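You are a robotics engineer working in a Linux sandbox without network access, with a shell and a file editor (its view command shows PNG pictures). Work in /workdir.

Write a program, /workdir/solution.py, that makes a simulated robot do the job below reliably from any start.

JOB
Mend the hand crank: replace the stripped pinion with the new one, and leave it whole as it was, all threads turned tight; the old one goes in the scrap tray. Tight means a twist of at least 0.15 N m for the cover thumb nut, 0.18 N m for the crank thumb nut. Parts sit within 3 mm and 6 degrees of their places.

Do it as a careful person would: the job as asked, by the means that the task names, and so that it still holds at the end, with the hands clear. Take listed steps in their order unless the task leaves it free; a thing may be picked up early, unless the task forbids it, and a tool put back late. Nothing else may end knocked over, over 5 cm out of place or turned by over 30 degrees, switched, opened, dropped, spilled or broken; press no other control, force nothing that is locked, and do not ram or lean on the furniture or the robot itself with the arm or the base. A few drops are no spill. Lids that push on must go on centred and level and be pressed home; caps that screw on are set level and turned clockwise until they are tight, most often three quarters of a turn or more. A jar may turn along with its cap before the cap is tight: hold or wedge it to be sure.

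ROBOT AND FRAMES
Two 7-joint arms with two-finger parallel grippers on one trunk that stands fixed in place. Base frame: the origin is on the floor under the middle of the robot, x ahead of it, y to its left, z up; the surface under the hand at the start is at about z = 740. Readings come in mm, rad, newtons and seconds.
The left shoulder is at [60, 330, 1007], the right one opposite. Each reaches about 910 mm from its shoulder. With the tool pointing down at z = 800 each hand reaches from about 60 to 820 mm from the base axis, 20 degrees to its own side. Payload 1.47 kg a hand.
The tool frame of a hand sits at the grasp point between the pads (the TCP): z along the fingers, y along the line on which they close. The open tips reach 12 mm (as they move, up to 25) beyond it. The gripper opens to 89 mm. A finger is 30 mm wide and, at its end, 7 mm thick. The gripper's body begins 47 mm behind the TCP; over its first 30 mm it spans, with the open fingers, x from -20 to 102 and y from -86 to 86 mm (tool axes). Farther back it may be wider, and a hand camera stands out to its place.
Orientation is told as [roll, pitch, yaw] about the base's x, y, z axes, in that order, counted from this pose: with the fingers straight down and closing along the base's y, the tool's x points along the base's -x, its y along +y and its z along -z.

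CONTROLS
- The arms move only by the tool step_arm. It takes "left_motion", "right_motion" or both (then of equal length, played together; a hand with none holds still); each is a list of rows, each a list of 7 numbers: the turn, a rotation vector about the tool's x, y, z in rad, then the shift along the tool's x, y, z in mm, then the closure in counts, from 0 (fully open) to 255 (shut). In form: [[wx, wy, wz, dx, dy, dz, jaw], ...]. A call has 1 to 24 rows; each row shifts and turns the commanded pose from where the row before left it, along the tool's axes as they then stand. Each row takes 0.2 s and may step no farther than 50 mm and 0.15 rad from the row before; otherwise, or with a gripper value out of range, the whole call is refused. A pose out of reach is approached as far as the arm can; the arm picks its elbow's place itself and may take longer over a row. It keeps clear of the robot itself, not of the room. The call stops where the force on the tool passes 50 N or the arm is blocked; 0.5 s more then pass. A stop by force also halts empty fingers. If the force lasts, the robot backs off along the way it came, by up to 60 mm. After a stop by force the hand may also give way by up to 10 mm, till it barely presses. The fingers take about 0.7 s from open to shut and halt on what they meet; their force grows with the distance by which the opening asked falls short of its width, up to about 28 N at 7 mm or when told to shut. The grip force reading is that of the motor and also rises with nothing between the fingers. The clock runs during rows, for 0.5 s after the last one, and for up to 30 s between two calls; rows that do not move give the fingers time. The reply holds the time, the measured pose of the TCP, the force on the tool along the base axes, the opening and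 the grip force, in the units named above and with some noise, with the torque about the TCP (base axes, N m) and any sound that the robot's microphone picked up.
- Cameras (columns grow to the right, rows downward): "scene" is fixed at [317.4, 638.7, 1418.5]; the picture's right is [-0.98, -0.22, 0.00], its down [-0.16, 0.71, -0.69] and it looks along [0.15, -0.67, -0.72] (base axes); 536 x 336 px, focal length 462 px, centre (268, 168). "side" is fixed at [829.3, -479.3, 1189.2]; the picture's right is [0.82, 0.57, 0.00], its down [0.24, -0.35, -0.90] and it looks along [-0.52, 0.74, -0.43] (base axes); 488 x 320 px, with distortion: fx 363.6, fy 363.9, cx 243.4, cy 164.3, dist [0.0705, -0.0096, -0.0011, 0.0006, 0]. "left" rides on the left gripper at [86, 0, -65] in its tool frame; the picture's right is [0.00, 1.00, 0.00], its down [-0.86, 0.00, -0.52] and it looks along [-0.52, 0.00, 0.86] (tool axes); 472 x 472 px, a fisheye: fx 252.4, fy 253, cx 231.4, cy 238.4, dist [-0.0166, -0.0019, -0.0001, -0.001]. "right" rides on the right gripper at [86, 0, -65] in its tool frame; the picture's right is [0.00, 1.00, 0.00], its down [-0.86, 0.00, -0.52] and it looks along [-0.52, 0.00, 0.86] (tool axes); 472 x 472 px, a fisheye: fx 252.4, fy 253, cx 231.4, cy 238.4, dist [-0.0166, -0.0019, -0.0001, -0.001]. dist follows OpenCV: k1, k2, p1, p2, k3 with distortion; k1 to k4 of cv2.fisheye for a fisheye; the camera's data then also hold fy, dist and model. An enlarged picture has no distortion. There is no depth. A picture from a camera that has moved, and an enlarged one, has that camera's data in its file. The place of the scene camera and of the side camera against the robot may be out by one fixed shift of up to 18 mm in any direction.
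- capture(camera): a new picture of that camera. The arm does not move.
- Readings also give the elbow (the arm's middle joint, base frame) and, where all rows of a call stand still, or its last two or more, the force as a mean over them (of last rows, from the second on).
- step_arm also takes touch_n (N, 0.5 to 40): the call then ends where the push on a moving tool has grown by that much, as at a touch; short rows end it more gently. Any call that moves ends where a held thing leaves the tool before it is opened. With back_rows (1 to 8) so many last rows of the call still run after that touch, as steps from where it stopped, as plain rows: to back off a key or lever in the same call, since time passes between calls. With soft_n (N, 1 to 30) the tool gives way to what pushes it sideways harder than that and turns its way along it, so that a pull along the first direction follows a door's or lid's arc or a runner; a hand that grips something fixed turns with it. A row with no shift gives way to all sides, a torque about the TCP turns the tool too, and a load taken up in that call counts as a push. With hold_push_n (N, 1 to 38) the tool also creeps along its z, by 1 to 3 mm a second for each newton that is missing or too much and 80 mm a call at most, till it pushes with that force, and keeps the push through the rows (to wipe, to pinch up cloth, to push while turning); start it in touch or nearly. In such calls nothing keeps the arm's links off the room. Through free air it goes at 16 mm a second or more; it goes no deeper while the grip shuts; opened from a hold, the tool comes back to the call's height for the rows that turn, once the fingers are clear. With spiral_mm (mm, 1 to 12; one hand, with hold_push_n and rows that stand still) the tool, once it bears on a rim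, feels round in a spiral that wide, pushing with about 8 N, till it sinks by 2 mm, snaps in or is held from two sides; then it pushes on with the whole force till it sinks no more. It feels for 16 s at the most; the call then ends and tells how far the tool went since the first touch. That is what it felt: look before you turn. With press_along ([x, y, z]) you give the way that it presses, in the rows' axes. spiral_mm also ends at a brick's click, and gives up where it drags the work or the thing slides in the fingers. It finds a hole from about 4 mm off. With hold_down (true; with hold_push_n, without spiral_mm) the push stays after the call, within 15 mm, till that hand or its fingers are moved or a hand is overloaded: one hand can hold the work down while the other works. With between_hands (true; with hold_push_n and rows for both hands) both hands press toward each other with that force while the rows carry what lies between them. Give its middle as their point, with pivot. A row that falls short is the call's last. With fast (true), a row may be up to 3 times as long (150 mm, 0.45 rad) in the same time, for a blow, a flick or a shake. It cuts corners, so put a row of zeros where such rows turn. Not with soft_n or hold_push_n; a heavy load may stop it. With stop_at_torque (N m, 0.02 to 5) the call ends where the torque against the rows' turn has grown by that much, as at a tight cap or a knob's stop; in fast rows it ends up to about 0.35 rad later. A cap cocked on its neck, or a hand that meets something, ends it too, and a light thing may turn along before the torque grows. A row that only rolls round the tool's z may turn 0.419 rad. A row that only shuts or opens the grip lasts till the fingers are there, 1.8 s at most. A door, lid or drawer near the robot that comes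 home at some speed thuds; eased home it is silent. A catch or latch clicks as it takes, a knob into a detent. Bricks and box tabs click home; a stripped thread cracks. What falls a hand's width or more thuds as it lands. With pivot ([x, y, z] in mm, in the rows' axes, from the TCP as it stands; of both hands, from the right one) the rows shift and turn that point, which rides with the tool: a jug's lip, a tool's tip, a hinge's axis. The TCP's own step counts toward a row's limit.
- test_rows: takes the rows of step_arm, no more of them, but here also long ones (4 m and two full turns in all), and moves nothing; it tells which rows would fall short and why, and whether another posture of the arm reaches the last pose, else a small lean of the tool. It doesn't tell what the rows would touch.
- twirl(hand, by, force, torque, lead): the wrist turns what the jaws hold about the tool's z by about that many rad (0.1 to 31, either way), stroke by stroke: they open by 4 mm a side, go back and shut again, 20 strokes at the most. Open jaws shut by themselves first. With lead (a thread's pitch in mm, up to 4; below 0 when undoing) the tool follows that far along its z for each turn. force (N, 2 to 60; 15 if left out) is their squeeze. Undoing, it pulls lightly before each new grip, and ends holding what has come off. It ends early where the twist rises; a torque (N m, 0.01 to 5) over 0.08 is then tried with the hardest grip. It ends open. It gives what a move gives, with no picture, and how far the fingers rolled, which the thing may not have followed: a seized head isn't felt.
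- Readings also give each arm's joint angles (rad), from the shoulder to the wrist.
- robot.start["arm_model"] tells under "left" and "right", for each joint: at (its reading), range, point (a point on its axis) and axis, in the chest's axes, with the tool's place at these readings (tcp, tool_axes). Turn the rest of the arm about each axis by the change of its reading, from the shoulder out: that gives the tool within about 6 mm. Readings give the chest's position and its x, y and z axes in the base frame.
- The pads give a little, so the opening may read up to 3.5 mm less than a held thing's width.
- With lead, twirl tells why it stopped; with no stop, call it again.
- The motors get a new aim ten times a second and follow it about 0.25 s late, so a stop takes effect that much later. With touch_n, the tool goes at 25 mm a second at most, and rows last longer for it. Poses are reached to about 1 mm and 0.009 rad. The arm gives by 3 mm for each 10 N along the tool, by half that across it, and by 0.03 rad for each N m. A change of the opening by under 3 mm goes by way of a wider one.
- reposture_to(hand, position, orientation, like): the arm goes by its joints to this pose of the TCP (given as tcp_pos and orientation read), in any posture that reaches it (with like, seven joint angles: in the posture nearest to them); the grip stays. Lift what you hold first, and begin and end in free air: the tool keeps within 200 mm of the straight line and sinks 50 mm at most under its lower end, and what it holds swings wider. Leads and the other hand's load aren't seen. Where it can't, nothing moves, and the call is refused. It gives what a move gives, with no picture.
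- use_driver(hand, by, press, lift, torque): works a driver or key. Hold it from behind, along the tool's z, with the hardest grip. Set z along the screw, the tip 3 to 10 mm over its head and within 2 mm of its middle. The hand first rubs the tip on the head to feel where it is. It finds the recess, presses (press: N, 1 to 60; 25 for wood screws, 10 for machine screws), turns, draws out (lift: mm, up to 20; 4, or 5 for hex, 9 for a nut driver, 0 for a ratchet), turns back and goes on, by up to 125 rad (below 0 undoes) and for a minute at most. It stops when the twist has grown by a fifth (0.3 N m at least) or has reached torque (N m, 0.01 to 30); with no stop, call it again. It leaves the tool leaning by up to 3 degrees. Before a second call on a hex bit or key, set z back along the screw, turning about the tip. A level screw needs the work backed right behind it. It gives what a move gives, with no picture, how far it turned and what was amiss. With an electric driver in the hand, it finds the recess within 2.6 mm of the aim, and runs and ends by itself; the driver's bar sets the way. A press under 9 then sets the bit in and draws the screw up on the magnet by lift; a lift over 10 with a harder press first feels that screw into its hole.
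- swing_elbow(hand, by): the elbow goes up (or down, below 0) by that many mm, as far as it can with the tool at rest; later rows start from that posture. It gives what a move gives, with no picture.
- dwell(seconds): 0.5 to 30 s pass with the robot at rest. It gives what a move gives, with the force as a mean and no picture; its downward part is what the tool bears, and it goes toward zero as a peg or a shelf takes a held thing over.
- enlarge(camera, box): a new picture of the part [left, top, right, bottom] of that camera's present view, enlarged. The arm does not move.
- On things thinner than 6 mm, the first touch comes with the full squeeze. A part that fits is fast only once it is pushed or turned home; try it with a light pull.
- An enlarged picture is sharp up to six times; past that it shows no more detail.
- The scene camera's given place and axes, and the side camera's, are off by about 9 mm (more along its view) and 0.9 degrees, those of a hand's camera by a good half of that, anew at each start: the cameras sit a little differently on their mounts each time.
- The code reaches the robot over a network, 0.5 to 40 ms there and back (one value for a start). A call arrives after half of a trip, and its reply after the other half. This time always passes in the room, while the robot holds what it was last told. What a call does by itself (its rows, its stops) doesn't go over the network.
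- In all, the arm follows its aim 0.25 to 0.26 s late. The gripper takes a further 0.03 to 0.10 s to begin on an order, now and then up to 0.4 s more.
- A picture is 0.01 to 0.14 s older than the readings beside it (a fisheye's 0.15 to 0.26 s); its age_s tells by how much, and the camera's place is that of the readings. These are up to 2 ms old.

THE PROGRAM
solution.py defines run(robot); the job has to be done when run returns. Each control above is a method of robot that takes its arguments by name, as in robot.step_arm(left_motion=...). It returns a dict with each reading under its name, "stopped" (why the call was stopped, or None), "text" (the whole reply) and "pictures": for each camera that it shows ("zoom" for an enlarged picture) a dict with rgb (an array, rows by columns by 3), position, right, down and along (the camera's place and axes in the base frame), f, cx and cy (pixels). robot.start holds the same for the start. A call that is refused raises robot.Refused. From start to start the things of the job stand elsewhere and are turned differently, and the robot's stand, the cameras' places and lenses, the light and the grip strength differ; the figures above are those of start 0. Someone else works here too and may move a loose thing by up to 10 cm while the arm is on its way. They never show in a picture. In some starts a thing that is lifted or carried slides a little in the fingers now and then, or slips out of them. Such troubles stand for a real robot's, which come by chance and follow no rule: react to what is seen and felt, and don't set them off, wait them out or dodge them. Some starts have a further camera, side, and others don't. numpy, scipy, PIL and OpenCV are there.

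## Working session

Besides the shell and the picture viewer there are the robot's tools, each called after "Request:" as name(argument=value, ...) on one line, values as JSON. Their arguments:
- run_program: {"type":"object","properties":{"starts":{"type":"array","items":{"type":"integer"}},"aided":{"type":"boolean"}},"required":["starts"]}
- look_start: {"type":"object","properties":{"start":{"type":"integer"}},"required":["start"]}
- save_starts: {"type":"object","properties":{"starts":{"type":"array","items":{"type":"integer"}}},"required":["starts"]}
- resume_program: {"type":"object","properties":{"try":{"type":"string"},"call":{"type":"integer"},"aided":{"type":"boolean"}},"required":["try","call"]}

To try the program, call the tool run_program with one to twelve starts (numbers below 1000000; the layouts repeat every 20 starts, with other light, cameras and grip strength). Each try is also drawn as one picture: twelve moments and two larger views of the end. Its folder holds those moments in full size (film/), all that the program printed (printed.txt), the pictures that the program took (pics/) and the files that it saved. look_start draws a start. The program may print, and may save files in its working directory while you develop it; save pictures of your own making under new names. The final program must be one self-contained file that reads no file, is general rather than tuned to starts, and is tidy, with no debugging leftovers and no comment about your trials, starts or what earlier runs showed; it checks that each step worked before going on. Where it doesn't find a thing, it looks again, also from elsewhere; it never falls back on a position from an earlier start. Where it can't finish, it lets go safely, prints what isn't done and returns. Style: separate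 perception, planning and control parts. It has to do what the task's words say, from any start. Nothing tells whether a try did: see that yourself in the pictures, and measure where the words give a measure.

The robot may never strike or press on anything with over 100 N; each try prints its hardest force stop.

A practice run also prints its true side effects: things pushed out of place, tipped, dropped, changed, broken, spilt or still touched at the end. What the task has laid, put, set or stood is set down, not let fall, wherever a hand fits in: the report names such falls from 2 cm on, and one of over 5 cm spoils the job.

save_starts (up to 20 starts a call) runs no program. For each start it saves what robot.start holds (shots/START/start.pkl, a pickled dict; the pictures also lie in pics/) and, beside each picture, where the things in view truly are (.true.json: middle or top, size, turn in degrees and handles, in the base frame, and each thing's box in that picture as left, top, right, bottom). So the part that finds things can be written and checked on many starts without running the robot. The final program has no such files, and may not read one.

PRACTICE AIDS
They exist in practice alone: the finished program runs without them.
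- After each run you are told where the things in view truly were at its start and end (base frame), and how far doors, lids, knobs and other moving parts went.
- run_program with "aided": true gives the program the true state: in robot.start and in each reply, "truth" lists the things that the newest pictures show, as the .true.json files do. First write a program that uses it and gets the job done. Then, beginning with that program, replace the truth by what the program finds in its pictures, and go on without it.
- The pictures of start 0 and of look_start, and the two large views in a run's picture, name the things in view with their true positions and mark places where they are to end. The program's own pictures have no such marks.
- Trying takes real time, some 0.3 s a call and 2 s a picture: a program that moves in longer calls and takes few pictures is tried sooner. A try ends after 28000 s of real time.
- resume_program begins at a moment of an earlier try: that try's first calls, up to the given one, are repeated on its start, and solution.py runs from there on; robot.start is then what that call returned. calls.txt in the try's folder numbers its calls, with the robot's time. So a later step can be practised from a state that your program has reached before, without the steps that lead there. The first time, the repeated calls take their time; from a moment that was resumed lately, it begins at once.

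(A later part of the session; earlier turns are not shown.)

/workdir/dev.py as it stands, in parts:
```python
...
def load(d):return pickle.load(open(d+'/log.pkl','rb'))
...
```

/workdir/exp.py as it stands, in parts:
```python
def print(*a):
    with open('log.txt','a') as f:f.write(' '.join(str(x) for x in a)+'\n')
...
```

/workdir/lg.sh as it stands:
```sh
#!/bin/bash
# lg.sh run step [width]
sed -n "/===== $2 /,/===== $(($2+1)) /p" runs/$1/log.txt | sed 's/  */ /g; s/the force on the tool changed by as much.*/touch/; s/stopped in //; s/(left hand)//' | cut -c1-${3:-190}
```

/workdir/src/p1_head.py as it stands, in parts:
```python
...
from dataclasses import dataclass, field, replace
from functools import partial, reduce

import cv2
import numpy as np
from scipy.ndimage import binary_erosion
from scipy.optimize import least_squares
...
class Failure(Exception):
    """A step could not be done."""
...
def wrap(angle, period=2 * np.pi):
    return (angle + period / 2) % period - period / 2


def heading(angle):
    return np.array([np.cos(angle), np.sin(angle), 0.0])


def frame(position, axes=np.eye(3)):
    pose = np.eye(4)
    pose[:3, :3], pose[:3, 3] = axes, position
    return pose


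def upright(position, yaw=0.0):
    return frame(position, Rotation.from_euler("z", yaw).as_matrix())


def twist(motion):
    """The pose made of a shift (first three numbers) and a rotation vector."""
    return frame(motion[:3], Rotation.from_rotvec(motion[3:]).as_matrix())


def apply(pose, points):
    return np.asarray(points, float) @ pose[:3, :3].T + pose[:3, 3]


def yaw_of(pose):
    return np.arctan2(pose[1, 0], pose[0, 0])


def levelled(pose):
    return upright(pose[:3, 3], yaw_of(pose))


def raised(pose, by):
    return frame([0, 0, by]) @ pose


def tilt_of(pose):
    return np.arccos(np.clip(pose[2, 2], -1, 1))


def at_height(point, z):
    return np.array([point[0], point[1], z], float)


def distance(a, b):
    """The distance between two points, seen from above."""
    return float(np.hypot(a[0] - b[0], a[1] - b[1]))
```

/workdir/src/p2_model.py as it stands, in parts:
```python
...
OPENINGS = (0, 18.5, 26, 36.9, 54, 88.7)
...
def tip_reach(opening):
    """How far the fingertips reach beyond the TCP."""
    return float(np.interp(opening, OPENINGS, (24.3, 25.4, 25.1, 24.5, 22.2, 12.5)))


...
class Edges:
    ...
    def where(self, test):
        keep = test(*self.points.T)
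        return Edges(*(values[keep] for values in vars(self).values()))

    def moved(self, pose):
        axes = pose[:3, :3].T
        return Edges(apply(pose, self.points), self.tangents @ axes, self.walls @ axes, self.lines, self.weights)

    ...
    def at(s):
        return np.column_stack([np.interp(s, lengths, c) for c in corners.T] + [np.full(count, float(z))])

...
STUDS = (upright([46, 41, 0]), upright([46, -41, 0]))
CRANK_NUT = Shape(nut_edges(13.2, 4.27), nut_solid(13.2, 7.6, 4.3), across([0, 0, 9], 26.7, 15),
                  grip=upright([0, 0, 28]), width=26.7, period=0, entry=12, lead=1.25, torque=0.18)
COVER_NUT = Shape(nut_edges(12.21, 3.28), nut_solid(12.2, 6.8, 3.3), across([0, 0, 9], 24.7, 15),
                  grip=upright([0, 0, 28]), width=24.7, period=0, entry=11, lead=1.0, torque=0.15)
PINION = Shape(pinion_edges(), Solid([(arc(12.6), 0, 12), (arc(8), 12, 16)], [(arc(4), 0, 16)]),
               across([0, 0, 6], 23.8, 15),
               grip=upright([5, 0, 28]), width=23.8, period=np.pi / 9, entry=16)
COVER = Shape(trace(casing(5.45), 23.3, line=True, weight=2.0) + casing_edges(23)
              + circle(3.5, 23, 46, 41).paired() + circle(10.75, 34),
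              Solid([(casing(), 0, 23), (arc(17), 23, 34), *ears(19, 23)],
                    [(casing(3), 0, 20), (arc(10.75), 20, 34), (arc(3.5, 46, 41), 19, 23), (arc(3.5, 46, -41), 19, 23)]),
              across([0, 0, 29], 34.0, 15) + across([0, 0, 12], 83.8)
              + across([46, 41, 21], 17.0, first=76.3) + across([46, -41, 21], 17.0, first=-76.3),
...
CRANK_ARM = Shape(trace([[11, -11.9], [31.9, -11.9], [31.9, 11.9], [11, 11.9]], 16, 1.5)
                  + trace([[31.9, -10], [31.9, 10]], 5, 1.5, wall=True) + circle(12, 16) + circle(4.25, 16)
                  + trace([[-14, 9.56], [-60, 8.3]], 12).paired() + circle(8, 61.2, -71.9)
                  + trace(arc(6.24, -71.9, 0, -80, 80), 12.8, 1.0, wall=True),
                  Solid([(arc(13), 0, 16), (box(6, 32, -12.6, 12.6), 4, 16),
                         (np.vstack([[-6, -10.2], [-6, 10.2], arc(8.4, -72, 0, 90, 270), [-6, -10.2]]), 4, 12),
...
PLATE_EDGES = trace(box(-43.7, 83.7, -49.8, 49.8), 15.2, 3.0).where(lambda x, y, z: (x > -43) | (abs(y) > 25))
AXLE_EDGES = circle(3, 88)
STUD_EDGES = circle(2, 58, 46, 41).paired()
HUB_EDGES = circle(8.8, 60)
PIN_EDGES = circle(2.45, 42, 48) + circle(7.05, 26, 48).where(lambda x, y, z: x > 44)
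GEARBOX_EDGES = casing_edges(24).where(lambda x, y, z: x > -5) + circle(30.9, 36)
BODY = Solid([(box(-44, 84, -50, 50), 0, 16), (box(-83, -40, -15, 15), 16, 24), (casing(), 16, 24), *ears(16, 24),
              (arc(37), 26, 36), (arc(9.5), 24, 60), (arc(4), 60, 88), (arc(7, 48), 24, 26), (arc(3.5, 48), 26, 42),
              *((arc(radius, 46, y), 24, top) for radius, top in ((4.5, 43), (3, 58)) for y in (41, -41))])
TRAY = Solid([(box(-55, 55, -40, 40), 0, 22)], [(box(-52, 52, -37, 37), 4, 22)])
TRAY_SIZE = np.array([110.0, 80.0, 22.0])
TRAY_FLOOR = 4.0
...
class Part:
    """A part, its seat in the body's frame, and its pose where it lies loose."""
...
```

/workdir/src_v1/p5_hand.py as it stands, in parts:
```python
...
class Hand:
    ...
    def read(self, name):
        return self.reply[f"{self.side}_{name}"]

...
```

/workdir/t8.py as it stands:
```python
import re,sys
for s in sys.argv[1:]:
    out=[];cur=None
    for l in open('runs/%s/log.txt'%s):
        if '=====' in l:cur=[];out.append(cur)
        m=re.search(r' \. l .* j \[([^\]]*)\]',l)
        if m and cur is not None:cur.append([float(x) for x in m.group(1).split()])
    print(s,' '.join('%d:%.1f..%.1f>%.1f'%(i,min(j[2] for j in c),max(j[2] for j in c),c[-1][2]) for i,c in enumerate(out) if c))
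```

```bash
cd /workdir; ls runs | tr '\n' ' '; ls runs/024_start26 runs/024_start26/film | head -60; ls shots | tr '\n' ' '
```

```text
002_start0 003_start0 004_start0 005_start0 006_start0 007_start0 008_start0 009_start0 010_start1 010_start2 010_start3 010_start4 010_start5 010_start6 011_start1 012_start1 013_start11 013_start13 013_start15 013_start2 013_start3 013_start4 013_start5 013_start6 013_start7 013_start9 014_start4 015_start2 015_start3 015_start4 015_start7 016_start1 016_start19 016_start4 017_start1 017_start13 017_start19 017_start2 017_start3 017_start4 017_start5 017_start9 018_start5 019_start21 019_start22 019_start23 019_start24 019_start25 019_start26 019_start27 019_start28 020_start21 020_start23 021_start25 021_start26 021_start27 022_start26 022_start27 023_start21 023_start26 023_start27 024_start21 024_start26 024_start27 runs/024_start26:
calls.txt
ck0.pkl
film
film.png
log.txt
pics
printed.txt
solution.py
under_crank_arm.pkl
under_crank_thumb_nut.pkl
views.pkl

runs/024_start26/film:
00_0s.png
01_23s.png
02_45s.png
03_70s.png
04_92s.png
05_117s.png
06_141s.png
07_180s.png
08_216s.png
09_268s.png
10_330s.png
11_399s.png
0 1 10 11 12 13 14 15 16 17 18 19 2 3 4 5 6 7 8 9 
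```

View /workdir/start0/pics/000_scene.png

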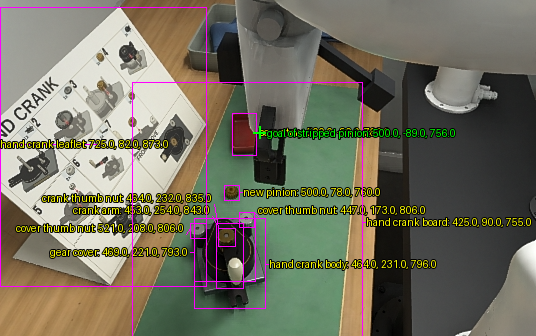

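```bash
cd /workdir; cat > src/p4_plan.py <<'EOF'


# ================================================================ planning

SHOULDERS = {"left": np.array([60.0, 330.0, 1007.0]), "right": np.array([60.0, -330.0, 1007.0])}
SHOULDER = SHOULDERS["left"]
CAMERA = np.array([86.0, 0.0, 64.0])
WRIST = np.array([0.0, 0.0, 240.0])
WRIST_RANGE = 2.6
PITCH_RANGE = (-1.0, 0.6)
PAD_POINTS = [np.array([x, 0.0, z]) for aside, z in ((0, -19), (5, -19), (7, -21), (8, -23), (8, -25))
              for x in {aside, -aside}]


def azimuth(position, side="left"):
    return np.arctan2(*(position[:2] - SHOULDERS[side][:2])[::-1])


def within_reach(pose):
    """Whether the arm can hold the hand at this pose and a little above it, with room for the wrist to turn."""
    wrist = apply(pose, WRIST) + [0, 0, 40]
    bearing = azimuth(wrist)
    return (distance(wrist, SHOULDER) > 200 and np.linalg.norm(wrist - SHOULDER) < 705
            and pose[:3, 2] @ heading(bearing) < 0.6 and abs(wrap(yaw_of(pose) - bearing)) <= WRIST_RANGE + 0.15)


def looking_at(point, yaw, height, ahead=0.0, pitch=0.0):
    """The hand's pose that has the camera at some height over a point, or so far beyond it."""
    return pitched(point + [0, 0, height] + ahead * heading(yaw), yaw, pitch) @ frame(-CAMERA)


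def viewpoint(point, yaw, height, ahead=0.0):
    """A pose in reach, turned as little as may be from that yaw, for looking down on a point."""
    for pitch, back in ((0, 0), (0, 50), (-0.4, 50), (-0.8, 120)):
        for turn in (0, 0.4, -0.4, 0.8, -0.8, 1.4, -1.4, 2.2, -2.2, np.pi):
            pose = looking_at(point, yaw + turn, height, ahead - back, pitch)
            if within_reach(pose):
                return pose
    raise Failure("the arm can't get to where it is needed")


def hand_boxes(opening):
    """Boxes round the hand, in its frame, each as its lowest and its highest corner."""
    tip, half = -tip_reach(opening), opening / 2
    boxes = [[[-20, -half - 42, tip + 48], [20, half + 42, 65]], [[-20, -35, 47], [102, 35, 100]],
             [[-55, -86, 65], [55, 86, 260]]]
    for outer, z in ((half + 8, tip), (half + 16, tip + 16)):
        boxes += [[[-15, half, z], [15, outer, 40]], [[-15, -outer, z], [15, -half, 40]]]
    return np.array(boxes, float)


def filling(boxes, spacing=15.0):
    """Points that fill some boxes, corners included."""
    return np.vstack([list(product(*(np.linspace(a, b, int((b - a) / spacing) + 2) for a, b in corners.T)))
                      for corners in boxes])


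def clearance(pose, boxes, obstacles):
    """How far the hand's boxes are from the nearest obstacle; gaps along the fingers, better known, count more."""
    local = apply(np.linalg.inv(pose), obstacles)
    local = local[np.abs(local[:, :2]).max(axis=1) < 140]
    gaps = np.maximum(np.maximum(boxes[:, :1] - local, local - boxes[:, 1:]), 0)
    return np.linalg.norm(gaps * [1, 1, 4], axis=-1).min(initial=40.0)


def sweep(start, goal, turn, count):
    """Poses along the straight way between two poses, which turns by so much about the vertical."""
    lean = Rotation.from_matrix(upright([0, 0, 0], -turn)[:3, :3] @ goal[:3, :3] @ start[:3, :3].T).as_rotvec()
    return [upright(start[:3, 3] + share * (goal[:3, 3] - start[:3, 3]), share * turn)
            @ twist(np.r_[0, 0, 0, share * lean]) @ frame([0, 0, 0], start[:3, :3])
            for share in np.linspace(0, 1, count + 1)]


def backed_off(pose, by):
    """The pose moved as nearly upward as it can be while the fingers stay in their planes."""
    way = np.array([0, 0, 1]) - pose[2, 1] * pose[:3, 1]
    return frame(by * way / np.linalg.norm(way)) @ pose


def righting(lean):
    """The hand's pitch that stands a part upright which leans so in it, or else lays it on its side."""
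    pitch = np.clip(-lean, *PITCH_RANGE)
    return pitch if abs(lean + pitch) < 0.5 else np.clip(np.sign(lean) * np.pi / 2 - lean, *PITCH_RANGE)


def standing(shape, hold, place, yaw, pitch=0.0):
    """The hand's pose that has a held part righted, then tipped by a further pitch, and resting on a place."""
    up = hold[:3, :3] @ shape.stance[2, :3]
    pose = pitched([0, 0, 0], yaw, righting(np.arctan2(up[0], up[2])) + pitch)
    foot = at_height(apply(pose @ hold, shape.solid.middle), apply(pose @ hold, shape.solid.skin)[:, 2].min())
    return frame(place - foot) @ pose


class Relief:
    """The heights of some obstacles, spread sideways by a margin, over a level ground."""
    CELL, MARGIN, HEADROOM = 4.0, 16.0, 14.0

    def __init__(self, obstacles, ground):
        self.low = obstacles[:, :2].min(axis=0) - 2 * self.MARGIN
        size = (obstacles[:, :2].max(axis=0) + 2 * self.MARGIN - self.low) / self.CELL
        self.heights = np.full(size.astype(int), ground, np.float32)
        np.maximum.at(self.heights, self._cells(obstacles), obstacles[:, 2])
        span = int(2 * self.MARGIN / self.CELL) + 1
        self.heights = cv2.dilate(self.heights, cv2.getStructuringElement(cv2.MORPH_ELLIPSE, (span, span)))

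    def _cells(self, points):
        cells = np.clip((points[:, :2] - self.low) / self.CELL, 0, np.array(self.heights.shape) - 1)
        return tuple(cells.astype(int).T)

    def over(self, pose, bulk):
        """The pose, raised as far as is needed for these points of it to be over everything."""
        points = apply(pose, bulk)
        return raised(pose, max((self.heights[self._cells(points)] - points[:, 2]).max() + self.HEADROOM, 0))

    def route(self, way, bulk, climb):
        """The poses of a way, raised to pass over everything, with no more than some climb between two."""
        heights = maximum_filter1d([self.over(pose, bulk)[2, 3] for pose in way], 3)
        steps = np.arange(len(way))
        heights = (heights - climb * np.abs(steps - steps[:, None])).max(axis=1)
        return [raised(pose, height - pose[2, 3]) for pose, height in zip(way, heights)]


class Bench:
    """What is known of the mat and the things on it, and where the hand has room."""

    def __init__(self):
        self.floor = 752.0
        self.low, self.high = np.array([350.0, -260.0]), np.array([670.0, 540.0])
        self.colour = self.body = self.tray = None
        self.clutter = np.empty((0, 3))
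        self.crank_nut = Part("crank thumb nut", CRANK_NUT, upright([0, 0, 76]))
        self.crank_arm = Part("crank arm", CRANK_ARM, upright([0, 0, 60]))
        self.cover_nuts = [Part("cover thumb nut", COVER_NUT, raised(stud, 47)) for stud in STUDS]
        self.cover = Part("gear cover", COVER, upright([0, 0, 24]))
        self.old_pinion = Part("stripped pinion", PINION, upright([48, 0, 26]))
        self.new_pinion = Part("new pinion", PINION, upright([48, 0, 26]), loose=upright([0, 0, 0]))
        self.parts = [self.crank_nut, self.crank_arm, *self.cover_nuts, self.cover, self.old_pinion, self.new_pinion]

    def pose_of(self, part):
        return self.body @ part.seat if part.seated else part.loose

    def crank_edges(self):
        """The edges that the body and the parts on it show from above."""
        edges = PLATE_EDGES + AXLE_EDGES + STUD_EDGES
        if not self.crank_arm.seated:
            edges += HUB_EDGES
        if self.cover.seated:
            cover = COVER.edges.moved(self.cover.seat).where(lambda x, y, z: z < 50)
            for nut in self.cover_nuts:
                if nut.seated:
                    cover = cover.where(lambda x, y, z: np.hypot(x - nut.seat[0, 3], y - nut.seat[1, 3]) > 16)
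            edges += cover
        else:
            edges += GEARBOX_EDGES
            if not (self.old_pinion.seated or self.new_pinion.seated):
                edges += PIN_EDGES
        if self.crank_arm.seated:
            edges = edges.where(lambda x, y, z: (x > 0) | (abs(y) > 20) | (z > 70))
        for nut in (self.crank_nut, *self.cover_nuts):
            if nut.seated:
                edges += nut.shape.edges.moved(nut.seat).where(lambda x, y, z: z > nut.seat[2, 3] + 13.5)
        return edges

    def solids(self, without=None):
        """The solid and the pose of everything on the mat but one part."""
        parts = [(part.shape.solid, self.pose_of(part)) for part in self.parts if not part.held and part is not without]
        return [(BODY, self.body), *parts] + [(TRAY, self.tray)] * (self.tray is not None)

    def things(self, without=None):
        return np.vstack([self.clutter] + [apply(pose, solid.skin) for solid, pose in self.solids(without)])

    def obstacles(self, without=None):
        """The things on the mat, and whatever may lean beyond its far edge or stand at its ends."""
        y, height = np.meshgrid(np.arange(self.low[1], self.high[1], 20.0), np.arange(0.0, 260.0, 12.0))
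        leaflet = np.column_stack([(self.high[0] + 14 + 0.45 * height).ravel(), y.ravel(), height.ravel()])
        ends = list(product(np.arange(self.low[0], self.high[0] + 60, 10.0), (self.low[1] - 5, self.high[1] + 5),
                            np.arange(15.0, 106.0, 15.0)))
        around = np.vstack([leaflet, ends]) + [0, 0, self.floor]
        return around if self.body is None else np.vstack([around, self.things(without)])

    def grasp(self, part, yaw):
        """The hand's pose for working with a part that has room for the fingers and is near that yaw, if any."""
        shape, pose = part.shape, self.pose_of(part)
        turns = [0.0] if part.seated and shape.period else np.arange(0, 6.28, shape.period or np.pi / 36)
        options = (levelled(pose) @ upright([0, 0, 0], turn) @ shape.grip for turn in turns)
        boxes, obstacles = hand_boxes(shape.width + 11), self.obstacles(without=part)
        rooms = [(clearance(option, boxes, obstacles), option) for option in options if within_reach(option)]
        scored = [(min(room, 15) - 3 * abs(wrap(yaw_of(option) - yaw)), option) for room, option in rooms
                  if part.seated or room > 3]
        return max(scored, key=itemgetter(0))[1] if scored else None

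    def rescues(self, part):
        """Hand poses, with the width gripped, that take a part however it lies; those that right it best first."""
        options, corners = [], filling(hand_boxes(30), np.inf)
        for grip, width in part.shape.grips:
            level = part.loose @ grip
            for angle in np.radians(np.arange(-180, 180, 5)) if abs(level[2, 1]) < 0.45 else ():
                turned = level @ pitched([0, 0, 0], 0, angle)
                pitch, laid = np.arctan2(-turned[2, 0], turned[2, 2]), righting(-angle)
                if PITCH_RANGE[0] <= pitch <= PITCH_RANGE[1]:
                    cost = 10 * abs(laid - angle) + abs(pitch) + abs(laid) + 8 * abs(level[2, 1])
                    cost += 0.03 * np.linalg.norm(grip[:3, 3] - part.shape.grip[:3, 3])
                    options += [(cost + 0.1 * np.linalg.norm(pad - PAD_POINTS[0]), turned @ frame(-pad), width)
                                for pad in PAD_POINTS]
        options = [(pose, width) for _, pose, width in sorted(options, key=itemgetter(0))
                   if apply(pose, corners)[:, 2].min() > self.floor + 0.5 and within_reach(pose)]
        obstacles = self.obstacles()
        for room, spread in ((4.0, 12), (2.5, 9), (1.0, 7)):
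            for pose, width in options:
                boxes = hand_boxes(min(width + spread, OPENINGS[-1]))
                if all(clearance(backed_off(pose, by), boxes, obstacles) > room for by in (0, 12, 24, 40)):
                    yield pose, width, min(width + spread, OPENINGS[-1])

    def placing(self, part, hold, yaw):
        """The hand's pose, as near to that yaw as the part allows, that has the held part on its seat."""
        seat, wanted = self.body @ part.seat, yaw + yaw_of(hold)
        if part.shape.period:
            wanted -= wrap(wanted - yaw_of(seat), part.shape.period)
        return upright(seat[:3, 3], wanted) @ np.linalg.inv(hold)

    def parking(self, shape, hold, width, start):
        """The nearest place on the bare mat, and the hand's yaw, for a held part, well clear of everything else."""
        places = [np.array([x, y, self.floor]) for x in np.arange(self.low[0] + 45, self.high[0] - 45, 20.0)
                  for y in np.arange(self.low[1] + 60, self.high[1] - 60, 20.0)]
        turns = {turn: standing(shape, hold, 0.0, yaw_of(start) + turn) for turn in np.arange(-4, 5) * np.pi / 4}
        options = sorted(product(places, turns), key=lambda o: distance(o[0], start[:3, 3]) + 60 * abs(o[1]))
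        things, obstacles, boxes = cKDTree(self.things()[:, :2]), self.obstacles(), hand_boxes(width + 16)
        upended = tilt_of(turns[0] @ hold) > 0.2
        for gap in (90, 45, 30, 15)[not upended:]:
            for place, turn in options:
                hand = frame(place) @ turns[turn]
                points, worked = apply(hand @ hold, shape.solid.skin)[:, :2], levelled(hand @ hold) @ shape.grip
                if (np.all((points > self.low + gap / 2) & (points < self.high - gap / 2))
                        and 330 < distance(place, SHOULDER) < 600 and within_reach(hand)
                        and (shape.small or upended or within_reach(worked))
                        and things.query(points, distance_upper_bound=gap)[0].min() > gap
                        and clearance(hand, boxes, obstacles) > min(gap / 2, 30)):
                    return place, yaw_of(hand)
        raise Failure("the mat has no free place")

    def scrapping(self, shape, hold, yaw):
        """A place in the tray for a held part, and the hand's yaw and pitch there."""
        boxes, obstacles = hand_boxes(shape.width + 9), self.obstacles()
        scored = []
        for x, turn, pitch in product((0, 18, -18), np.arange(12) * np.pi / 6, (0.0, -0.2, -0.4, -0.6)):
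            option = apply(self.tray, [x, 0, TRAY_FLOOR]), yaw_of(self.tray) + turn, pitch
            hand = standing(shape, hold, *option)
            if within_reach(hand):
                room = clearance(hand, boxes, obstacles[obstacles[:, 2] > self.floor + TRAY_FLOOR + 2])
                scored.append((min(room, 12) + 20 * pitch - 0.1 * abs(x) - abs(wrap(option[1] - yaw)), option))
        if not scored:
            raise Failure("the scrap tray is out of reach")
        return max(scored, key=itemgetter(0))[1]

    def in_tray(self, point):
        return bool(np.all(np.abs(apply(np.linalg.inv(self.tray), point)) < TRAY_SIZE * [0.5, 0.5, 1]))

    def free_turn(self, part):
        """The longest span of yaws through which the hand can turn on a nut."""
        position = apply(self.body @ part.seat, part.shape.grip[:3, 3])
        yaws = azimuth(position) + np.linspace(-WRIST_RANGE, WRIST_RANGE, 27)
        boxes, obstacles = hand_boxes(part.shape.width + 8), self.obstacles(without=part)
        room = np.array([clearance(upright(position, yaw), boxes, obstacles) for yaw in yaws])
        free = np.flatnonzero(room >= min(6.0, np.median(room)))
        span = max(np.split(free, np.flatnonzero(np.diff(free) > 1) + 1), key=len)
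        return yaws[span[0]], yaws[span[-1]]
EOF
python3 - <<'EOF'
import re
p='/workdir/src/p1_head.py';s=open(p).read()
s=s.replace("from functools import partial, reduce\n","from functools import partial, reduce\nfrom itertools import product\nfrom operator import itemgetter\n")
s=s.replace("import binary_erosion","import binary_erosion, maximum_filter1d")
s=s.replace('''def twist(motion):''','''def pitched(position, yaw, pitch):
    return frame(position, Rotation.from_euler("yz", [pitch, yaw]).as_matrix())


def twist(motion):''')
open(p,'w').write(s)
EOF
python3 - <<'EOF'
import pickle,glob
for d in sorted(glob.glob('/workdir/shots/*/start.pkl'))[:20]:
    s=pickle.load(open(d,'rb'));print(s.get('chest position'),end=' ')
print(list(s.keys()))
EOF
cd /workdir; ./lg.sh 019_start22 12 | tail -50; ./lg.sh 019_start22 11 | tail -32
```

```text
[-0.1, -0.2, 1006.9] [0.2, 0.1, 1007.2] [-0.0, 0.0, 1007.2] [0.2, 0.1, 1007.0] [-0.0, -0.2, 1007.1] [-0.0, 0.1, 1007.2] [0.0, -0.1, 1007.1] [-0.3, -0.1, 1007.0] [0.0, -0.2, 1007.0] [0.2, -0.0, 1006.9] [0.0, -0.1, 1006.9] [0.0, -0.0, 1006.9] [0.1, -0.0, 1006.9] [-0.0, 0.1, 1007.0] [0.0, 0.2, 1007.0] [-0.2, 0.1, 1007.3] [0.2, -0.1, 1006.9] [-0.1, -0.0, 1006.9] [-0.0, 0.0, 1006.7] [0.0, 0.0, 1007.0] ['stopped', 'text', 'time_s', 'left_tcp_pos', 'left_orientation', 'left_ft_force', 'left_wrist_torque', 'left_grip_width', 'left_finger_force', 'left_joint angles', 'left_elbow', 'right_tcp_pos', 'right_orientation', 'right_ft_force', 'right_wrist_torque', 'right_grip_width', 'right_finger_force', 'right_joint angles', 'right_elbow', 'chest position', 'chest axes', 'pictures', 'arm_model']
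```

```bash
cd /workdir; for s in 21 22 23 24 25 26 27 28; do echo $s $(grep -c . runs/019_start$s/log.txt) $(tail -1 runs/019_start$s/log.txt); done; ./lg.sh 019_start24 12 170| tail -42; cat runs/019_start24/printed.txt | tail
```

```text
21 921 980.2 #695 END cpu 40
22 410 436.2 #312 END cpu 25
23 165 186.0 #128 END cpu 17
24 507 500.2 #421 END cpu 24
25 970 932.1 #743 END cpu 40
26 945 995.2 #713 END cpu 40
27 943 1026.4 #715 END cpu 39
28 845 893.2 #629 END cpu 40
Stopped: the cover thumb nut doesn't come off. Not done: taking off the cover thumb nut; taking off the cover thumb nut; taking off the gear cover; scrapping the stripped pinion; putting on the new pinion; putting on the gear cover; putting on the cover thumb nut; putting on the cover thumb nut; putting on the crank arm; putting on the crank thumb nut; checking the crank.
```

```bash
cd /workdir; ./lg.sh 019_start21 12 170| tail -52; python3 t8.py 019_start21 019_start25 2>&1 | tail -8
```

```text
 897.9 #647 . l rows13 {'fast': True, 'stop_at_torque': 0.28} [344.1, 103.2, 861.6] [-0.002, 0.003, -0.134] F [-1.7, -0.4, 3.4] Tz 0.05 w 26.4 j [ 0.72 -0.19 -0.04 -2.6 ]
 899.2 #648 . l rows1 [344.0, 103.3, 861.4] [-0.002, 0.003, -0.136] F [-0.2, -0.4, 0.0] Tz -0.02 w 35.0 j [ 0.71 -0.19 -0.04 -2.6 ] 
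 902.3 #649 . l rows13 {'fast': False} [344.7, 103.5, 860.8] [0.002, -0.002, -1.213] F [-0.8, -0.6, 1.1] Tz 0.02 w 35.0 j [ 0.14 -0.22 0.53 2.48] 
 903.4 #651 < fit_gripped v108 CRANK_NUT (344.4 103.6 833.7 | 0.0 0.0 110.4) = [(344.2 103.3 832.5 | -0.0 -0.1 110.4) 0.98]
 903.4 #651 < sight CRANK_NUT (344.4 103.6 833.7 | 0.0 0.0 110.4) = (344.2 103.3 832.5 | -0.0 -0.1 110.4)
 904.2 #652 . l rows1 {'touch_n': 4.0} [344.8, 103.5, 860.8] [0.002, -0.002, -1.216] F [-1.1, 0.0, -0.4] Tz 0.0 w 35.0 j [ 0.14 -0.22 0.53 2.48] 
 905.1 #653 . l rows1 [344.2, 103.3, 860.9] [0.0, -0.002, -1.218] F [-2.2, -2.0, 0.5] Tz -0.03 w 27.0 j [ 0.14 -0.22 0.53 2.47] 
 905.1 #653 < grip_nut crank thumb nut (344.4 103.6 833.7 | 0.0 0.0 110.4 = (344.2 103.3 832.5 | 0.0 0.0 110.4)
 908.2 #654 . l rows13 {'fast': True, 'stop_at_torque': 0.28} [344.3, 103.2, 859.8] [0.002, 0.0, -0.136] F [-0.3, 0.9, 0.1] Tz 0.03 w 27.0 j [ 0.68 -0.18 -0. -2.6 ] 
 909.2 #655 . l rows1 [344.3, 103.1, 859.8] [0.002, 0.0, -0.136] F [-0.4, 0.4, -0.7] Tz -0.02 w 34.8 j [ 0.68 -0.18 -0. -2.6 ] 
 912.3 #656 . l rows13 {'fast': False} [344.3, 103.1, 859.3] [0.0, 0.002, -1.211] F [0.1, -0.8, -0.3] Tz -0.03 w 34.8 j [ 0.12 -0.22 0.56 2.48] 
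 913.3 #658 < fit_gripped v109 CRANK_NUT (344.2 103.3 832.5 | 0.0 0.0 110.4) = [(344.6 103.1 831.1 | -0.0 -0.1 110.4) 0.99]
 913.3 #658 < sight CRANK_NUT (344.2 103.3 832.5 | 0.0 0.0 110.4) = (344.6 103.1 831.1 | -0.0 -0.1 110.4)
 914.2 #659 . l rows1 {'touch_n': 4.0} [344.1, 102.4, 859.6] [0.0, 0.002, -1.217] F [-0.3, -1.2, 0.3] Tz -0.03 w 34.8 j [ 0.12 -0.22 0.56 2.48] 
 915.1 #660 . l rows1 [344.3, 103.1, 859.5] [-0.002, 0.002, -1.219] F [-2.7, -0.5, 0.7] Tz -0.01 w 26.7 j [ 0.12 -0.22 0.56 2.47] 
 915.1 #660 < grip_nut crank thumb nut (344.2 103.3 832.5 | 0.0 0.0 110.4 = (344.6 103.1 831.1 | 0.0 0.0 110.4)
 918.2 #661 . l rows13 {'fast': True, 'stop_at_torque': 0.28} [344.2, 103.3, 858.5] [-0.002, 0.0, -0.136] F [0.7, -0.9, -0.2] Tz 0.07 w 26.7 j [ 0.66 -0.18 0.01 -2.61] 
 919.1 #662 . l rows1 [344.1, 103.3, 858.5] [-0.002, 0.0, -0.136] F [-0.2, -0.1, -0.4] Tz 0.03 w 34.9 j [ 0.66 -0.18 0.02 -2.61] 
 922.3 #663 . l rows13 {'fast': False} [344.4, 103.1, 858.4] [0.004, -0.002, -1.209] F [0.8, -0.1, -0.8] Tz 0.03 w 34.9 j [ 0.18 -0.21 0.5 2.5 ] 
 923.3 #665 < fit_gripped v110 CRANK_NUT (344.6 103.1 831.1 | 0.0 0.0 110.4) = [(344.7 103.2 830.2 | 0.0 -0.0 110.4) 0.98]
 923.3 #665 < sight CRANK_NUT (344.6 103.1 831.1 | 0.0 0.0 110.4) = (344.7 103.2 830.2 | 0.0 -0.0 110.4)
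 924.1 #666 . l rows1 {'touch_n': 4.0} [344.3, 103.0, 858.2] [0.003, -0.002, -1.215] F [-1.0, 0.8, -1.1] Tz 0.01 w 34.9 j [ 0.18 -0.21 0.5 2.49] 
 925.0 #667 . l rows1 [344.1, 103.3, 858.3] [0.0, -0.002, -1.215] F [-2.0, -0.1, 0.7] Tz -0.02 w 26.7 j [ 0.18 -0.21 0.5 2.49] 
 925.0 #667 < grip_nut crank thumb nut (344.6 103.1 831.1 | 0.0 0.0 110.4 = (344.7 103.2 830.2 | 0.0 0.0 110.4)
 931.1 #668 . l rows24 {'fast': False, 'stop_at_torque': 0.28} [344.3, 103.2, 857.7] [0.002, -0.003, 2.716] F [0.4, -0.3, -3.3] Tz 0.0 w 26.7 j [ 0.42 -0.18 0.25 0.19] 
 937.2 #669 . l rows24 {'fast': False, 'stop_at_torque': 0.28} [344.4, 103.3, 857.3] [0.0, 0.002, 0.361] F [0.7, -1.4, -2.6] Tz -0.06 w 26.7 j [ 0.65 -0.18 0.03 -2.11] 
 938.7 #670 . l rows5 {'fast': False, 'stop_at_torque': 0.28} [344.4, 103.2, 857.2] [0.0, 0.002, -0.129] F [1.6, -2.0, -6.7] Tz 0.0 w 26.7 j [ 0.7 -0.18 -0.02 -2.6 ] 
 940.8 #671 . l rows1 [344.3, 103.3, 855.1] [0.0, 0.002, -0.129] F [0.2, -0.2, 0.8] Tz -0.01 w 34.9 j [ 0.69 -0.17 -0.02 -2.6 ] 
 943.9 #672 . l rows13 {'fast': False} [344.6, 103.7, 858.0] [0.003, -0.002, -1.211] F [0.5, -0.1, 0.1] Tz -0.02 w 34.9 j [ 0.14 -0.21 0.54 2.48] 
 945.0 #674 < fit_gripped v111 CRANK_NUT (344.7 103.2 830.2 | 0.0 0.0 110.4) = [(344.7 103.3 829.2 | -0.0 -0.1 110.4) 0.99]
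 945.0 #674 < sight CRANK_NUT (344.7 103.2 830.2 | 0.0 0.0 110.4) = (344.7 103.3 829.2 | -0.0 -0.1 110.4)
 945.8 #675 . l rows1 {'touch_n': 4.0} [344.6, 103.7, 858.1] [0.003, -0.002, -1.216] F [0.0, -0.3, -0.3] Tz 0.02 w 34.9 j [ 0.14 -0.21 0.54 2.48] 
 946.8 #676 . l rows1 [344.1, 103.6, 859.2] [0.003, -0.002, -1.218] F [-3.0, 0.2, 0.0] Tz 0.0 w 26.4 j [ 0.14 -0.22 0.54 2.48] 
 946.8 #676 < grip_nut crank thumb nut (344.7 103.2 830.2 | 0.0 0.0 110.4 = (344.7 103.3 829.2 | 0.0 0.0 110.4)
 952.1 #677 . l rows24 {'fast': False, 'stop_at_torque': 0.28} [344.7, 103.2, 858.6] [0.003, -0.002, 2.712] F [-0.8, -2.0, 1.2] Tz 0.01 w 26.4 j [ 0.4 -0.19 0.28 0.18] 
 957.4 #678 . l rows24 {'fast': False, 'stop_at_torque': 0.28} [343.9, 103.1, 858.1] [0.0, 0.002, 0.36] F [-2.5, -2.0, 0.0] Tz 0.01 w 26.4 j [ 0.62 -0.18 0.05 -2.12] 
 958.9 #679 . l rows5 {'fast': False, 'stop_at_torque': 0.28} [343.9, 103.3, 858.0] [0.0, 0.003, -0.134] F [-2.1, -2.5, 0.1] Tz 0.02 w 26.4 j [ 0.67 -0.18 0. -2.61] 
 959.9 #680 . l rows1 [344.9, 104.5, 858.0] [0.0, 0.003, -0.126] F [-0.8, 0.0, -0.4] Tz -0.01 w 34.7 j [ 0.67 -0.18 0. -2.6 ] 
 963.0 #681 . l rows13 {'fast': False} [344.1, 103.5, 859.6] [0.003, 0.0, -1.21] F [-0.5, -0.4, 0.3] Tz 0.0 w 34.7 j [ 0.11 -0.22 0.57 2.48] 
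 964.0 #683 < fit_gripped v112 CRANK_NUT (344.7 103.3 829.2 | 0.0 0.0 110.4) = [(344.5 103.2 828.2 | 0.0 -0.1 110.4) 1.00]
 964.0 #683 < sight CRANK_NUT (344.7 103.3 829.2 | 0.0 0.0 110.4) = (344.5 103.2 828.2 | 0.0 -0.1 110.4)
 964.9 #684 . l rows1 {'touch_n': 4.0} [343.7, 103.5, 859.0] [0.004, 0.0, -1.215] F [0.0, 0.3, 1.5] Tz -0.02 w 34.7 j [ 0.11 -0.22 0.57 2.47] 
 965.8 #685 . l rows1 [344.1, 103.6, 859.0] [0.004, 0.0, -1.215] F [2.2, 1.2, -1.0] Tz -0.01 w 26.7 j [ 0.11 -0.22 0.57 2.47] 
 965.8 #685 < grip_nut crank thumb nut (344.7 103.3 829.2 | 0.0 0.0 110.4 = (344.5 103.2 828.2 | 0.0 0.0 110.4)
 970.8 #686 . l rows24 {'fast': False, 'stop_at_torque': 0.28} [345.0, 103.4, 858.7] [0.001, 0.002, -2.941] F [0.0, 0.4, 1.3] Tz -0.21 w 26.3 j [ 0.31 -0.2 0.37 0.8 ] STO
 971.8 #687 < twist_felt = -0.11
 972.9 #688 < twist_felt = 0.02
 973.8 #689 . l rows1 [345.0, 103.4, 858.8] [0.002, 0.002, -2.934] F [0.3, 0.4, 0.3] Tz -0.02 w 34.7 j [ 0.31 -0.2 0.37 0.8 ] 
 974.8 #691 < fit_gripped v113 CRANK_NUT (344.5 103.2 828.2 | 0.0 0.0 110.4) = [(345.1 103.5 827.8 | -0.2 0.0 110.4) 0.99]
 974.8 #691 < sight CRANK_NUT (344.5 103.2 828.2 | 0.0 0.0 110.4) = (345.1 103.5 827.8 | -0.2 0.0 110.4)
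 976.4 #692 . l rows4 {'touch_n': 10} [344.8, 103.2, 883.2] [0.002, 0.003, -2.934] F [0.0, -0.3, -0.1] Tz 0.03 w 34.7 j [ 0.31 -0.25 0.36 0.79] 
 976.4 #692 ===== 13 checking the crank cpu 40
019_start21 0:-0.1..0.7>-0.1 1:-0.1..0.4>0.3 2:-0.1..0.3>-0.1 3:-0.1..0.4>0.1 4:0.1..0.9>0.6 5:0.3..0.9>0.3 6:0.3..1.1>1.1 7:1.0..2.3>2.1 8:1.3..2.4>2.2 9:1.4..2.3>1.6 10:0.7..2.2>0.9 11:0.1..0.9>0.6 12:-0.0..0.6>0.4 13:0.1..0.1>0.1
019_start25 0:-0.0..0.4>0.3 1:-0.4..0.3>-0.3 2:-0.4..-0.2>-0.3 3:-1.1..-0.1>-0.9 4:-0.9..-0.1>-0.8 5:-1.8..-0.7>-1.6 6:-1.9..-0.9>-1.7 7:-2.1..-1.7>-1.8 8:-1.9..-1.4>-1.8 9:-2.3..-1.3>-1.3 10:-1.5..-1.1>-1.3 11:-1.5..-1.1>-1.4
```

```bash
cd /workdir; grep -n -A8 "def envelope\|def bulk\|def radius" src_v1/p2_model.py | head -50; grep -n "Shape(" -A4 src_v1/p2_model.py | tail -32; grep -h "measure_seat = \|< refine" runs/019_start21/log.txt | tail -24 | cut -c1-160
```

```text
98:def bulk(*slabs):
99-    """Points round the tops of some slabs, each an outline and a height: what the hand keeps clear of."""
100-    return np.vstack([trace(corners, z, 5.0).points for corners, z in slabs])
101-
102-
103-@dataclass(eq=False)
104-class Shape:
105-    """A kind of part. Its origin is at the foot of its bore, and x points from the axle to the pinion."""
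106-    edges: Edges
--
117:    def radius(self):
118-        return np.hypot(*self.bulk[:, :2].T).max()
119-
120-    @property
121-    def height(self):
122-        return self.bulk[:, 2].max()
123-
124-    @property
125:    def envelope(self):
126-        """Points round the part, a little away from it."""
127-        points = np.vstack([self.bulk, self.bulk * [1, 1, 0]])
128-        return np.vstack([points + 2 * heading(angle) for angle in np.arange(4) * np.pi / 2])
129-
130-
131-STUDS = (upright([46, 41, 0]), upright([46, -41, 0]))
132-
133-CRANK_NUT = Shape(nut_edges(13.2, 4.27), bulk((arc(13.5), 14)),
133:CRANK_NUT = Shape(nut_edges(13.2, 4.27), bulk((arc(13.5), 14)),
134-                  width=26.7, grip=upright([0, 0, 29]), period=0, entry=12, lead=1.25, torque=0.28)
135:COVER_NUT = Shape(nut_edges(12.21, 3.28), bulk((arc(12.5), 14)),
136-                  width=24.7, grip=upright([0, 0, 29]), period=0, entry=11, lead=1.0, torque=0.25)
137:PINION = Shape(pinion_edges(), bulk((arc(13.3), 16)),
138-               width=23.8, grip=upright([5, 0, 29]), period=np.pi / 9, entry=16)
139:COVER = Shape(trace(casing(5.45), 23.3, line=True, weight=2.0) + casing_edges(23)
140-              + circle(3.5, 23, 46, 41).paired() + circle(10.75, 34),
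141-              bulk((casing(), 23), (arc(17), 34), (arc(9, 46, 41), 23), (arc(9, 46, -41), 23)),
142-              width=34.0, grip=upright([0, 0, 50.5]), period=2 * np.pi, entry=36)
143:CRANK_ARM = Shape(trace([[11, -11.9], [31.9, -11.9], [31.9, 11.9], [11, 11.9]], 16, 1.5)
144-                  + trace([[31.9, -10], [31.9, 10]], 5, 1.5, wall=True) + circle(12, 16) + circle(4.25, 16)
145-                  + trace([[-14, 9.56], [-60, 8.3]], 12).paired() + circle(8, 61.2, -71.9)
146-                  + trace(arc(6.24, -71.9, 0, -80, 80), 12.8, 1.0, wall=True),
147-                  bulk((box(-82, 32, -13, 13), 16), (arc(10, -72), 63)),
 428.6 #303    < refine v50 (345.0 102.8 752.1 | 0.0 0.0 -74.0) [0 1 5] = [(345.1 102.1 752.1 | 0.0 0.0 -73.9) 0.87]
 428.6 #303    < refine v50 (345.0 101.8 752.1 | 0.0 0.0 -74.0) [0 1 5] = [(345.1 102.1 752.1 | 0.0 0.0 -73.9) 0.87]
 456.5 #324    < refine v53 (345.1 102.1 752.1 | 0.0 0.0 -73.9) [0 1 5] = [(345.0 102.4 752.1 | 0.0 0.0 -73.9) 0.83]
 456.5 #324    < refine v53 (345.1 102.1 752.1 | 0.0 0.0 -73.9) [0 1 5] = [(345.0 102.4 752.1 | 0.0 0.0 -73.9) 0.83]
 498.7 #361    < refine v59 (345.0 102.4 752.1 | 0.0 0.0 -73.9) [0 1 5] = [(345.3 102.4 752.1 | 0.0 0.0 -73.9) 0.81]
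 498.7 #361    < refine v59 (345.0 102.4 752.1 | 0.0 0.0 -73.9) [0 1 5] = [(345.3 102.4 752.1 | 0.0 0.0 -73.9) 0.81]
 502.9 #366    < refine v61 (345.3 102.4 752.1 | 0.0 0.0 -73.9) [0 1] = [(345.2 102.4 752.1 | 0.0 0.0 -73.9) 1.00]
 533.6 #391    < refine v65 (345.2 102.4 752.1 | 0.0 0.0 -73.9) [0 1 5] = [(345.1 102.2 752.1 | 0.0 0.0 -73.9) 0.91]
 533.6 #391    < refine v65 (345.2 102.4 752.1 | 0.0 0.0 -73.9) [0 1 5] = [(345.1 102.2 752.1 | 0.0 0.0 -73.9) 0.91]
 536.9 #395    < refine v67 (345.1 102.2 752.1 | 0.0 0.0 -73.9) [0 1] = [(345.1 102.4 752.1 | 0.0 0.0 -73.9) 0.72]
 573.8 #421    < refine v71 (345.1 102.4 752.1 | 0.0 0.0 -73.9) [0 1 5] = [(344.7 102.7 752.1 | 0.0 0.0 -73.8) 0.90]
 573.8 #421    < refine v71 (345.1 102.4 752.1 | 0.0 0.0 -73.9) [0 1 5] = [(344.7 102.7 752.1 | 0.0 0.0 -73.8) 0.90]
 576.3 #425    < refine v73 (344.7 102.7 752.1 | 0.0 0.0 -73.8) [0 1] = [(344.6 102.7 752.1 | 0.0 0.0 -73.8) 1.00]
 702.0 #507    < refine v84 (344.6 102.7 752.1 | 0.0 0.0 -73.8) [0 1 5] = [(344.7 103.1 752.1 | 0.0 0.0 -73.8) 0.91]
 702.0 #507    < refine v84 (344.6 102.7 752.1 | 0.0 0.0 -73.8) [0 1 5] = [(344.7 103.1 752.1 | 0.0 0.0 -73.8) 0.91]
 704.6 #511    < refine v86 (344.7 103.1 752.1 | 0.0 0.0 -73.8) [0 1] = [(344.6 103.2 752.1 | 0.0 0.0 -73.8) 0.97]
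 829.1 #593    < refine v97 (344.6 103.2 752.1 | 0.0 0.0 -73.8) [0 1 5] = [(344.7 103.2 752.1 | 0.0 0.0 -74.2) 0.92]
 829.1 #593    < refine v97 (344.6 103.2 752.1 | 0.0 0.0 -73.8) [0 1 5] = [(344.7 103.2 752.1 | 0.0 0.0 -74.2) 0.92]
 831.7 #597    < refine v99 (344.7 103.2 752.1 | 0.0 0.0 -74.2) [0 1] = [(344.8 102.8 752.1 | 0.0 0.0 -74.2) 0.86]
 865.2 #623    < refine v103 (344.8 102.8 752.1 | 0.0 0.0 -74.2) [0 1 5] = [(344.6 103.3 752.1 | 0.0 0.0 -74.2) 0.89]
 865.2 #623    < refine v103 (344.8 102.8 752.1 | 0.0 0.0 -74.2) [0 1 5] = [(344.6 103.3 752.1 | 0.0 0.0 -74.2) 0.89]
 868.0 #627    < refine v105 (344.6 103.3 752.1 | 0.0 0.0 -74.2) [0 1] = [(344.3 103.4 752.1 | 0.0 0.0 -74.2) 0.90]
 980.2 #695  < refine v114 (344.3 103.4 752.1 | 0.0 0.0 -74.2) [0 1 5] = [(344.5 103.2 752.1 | 0.0 0.0 -74.3) 0.90]
 980.2 #695  < refine v114 (345.3 103.4 752.1 | 0.0 0.0 -74.2) [0 1 5] = [(344.5 103.2 752.1 | 0.0 0.0 -74.3) 0.90]
```

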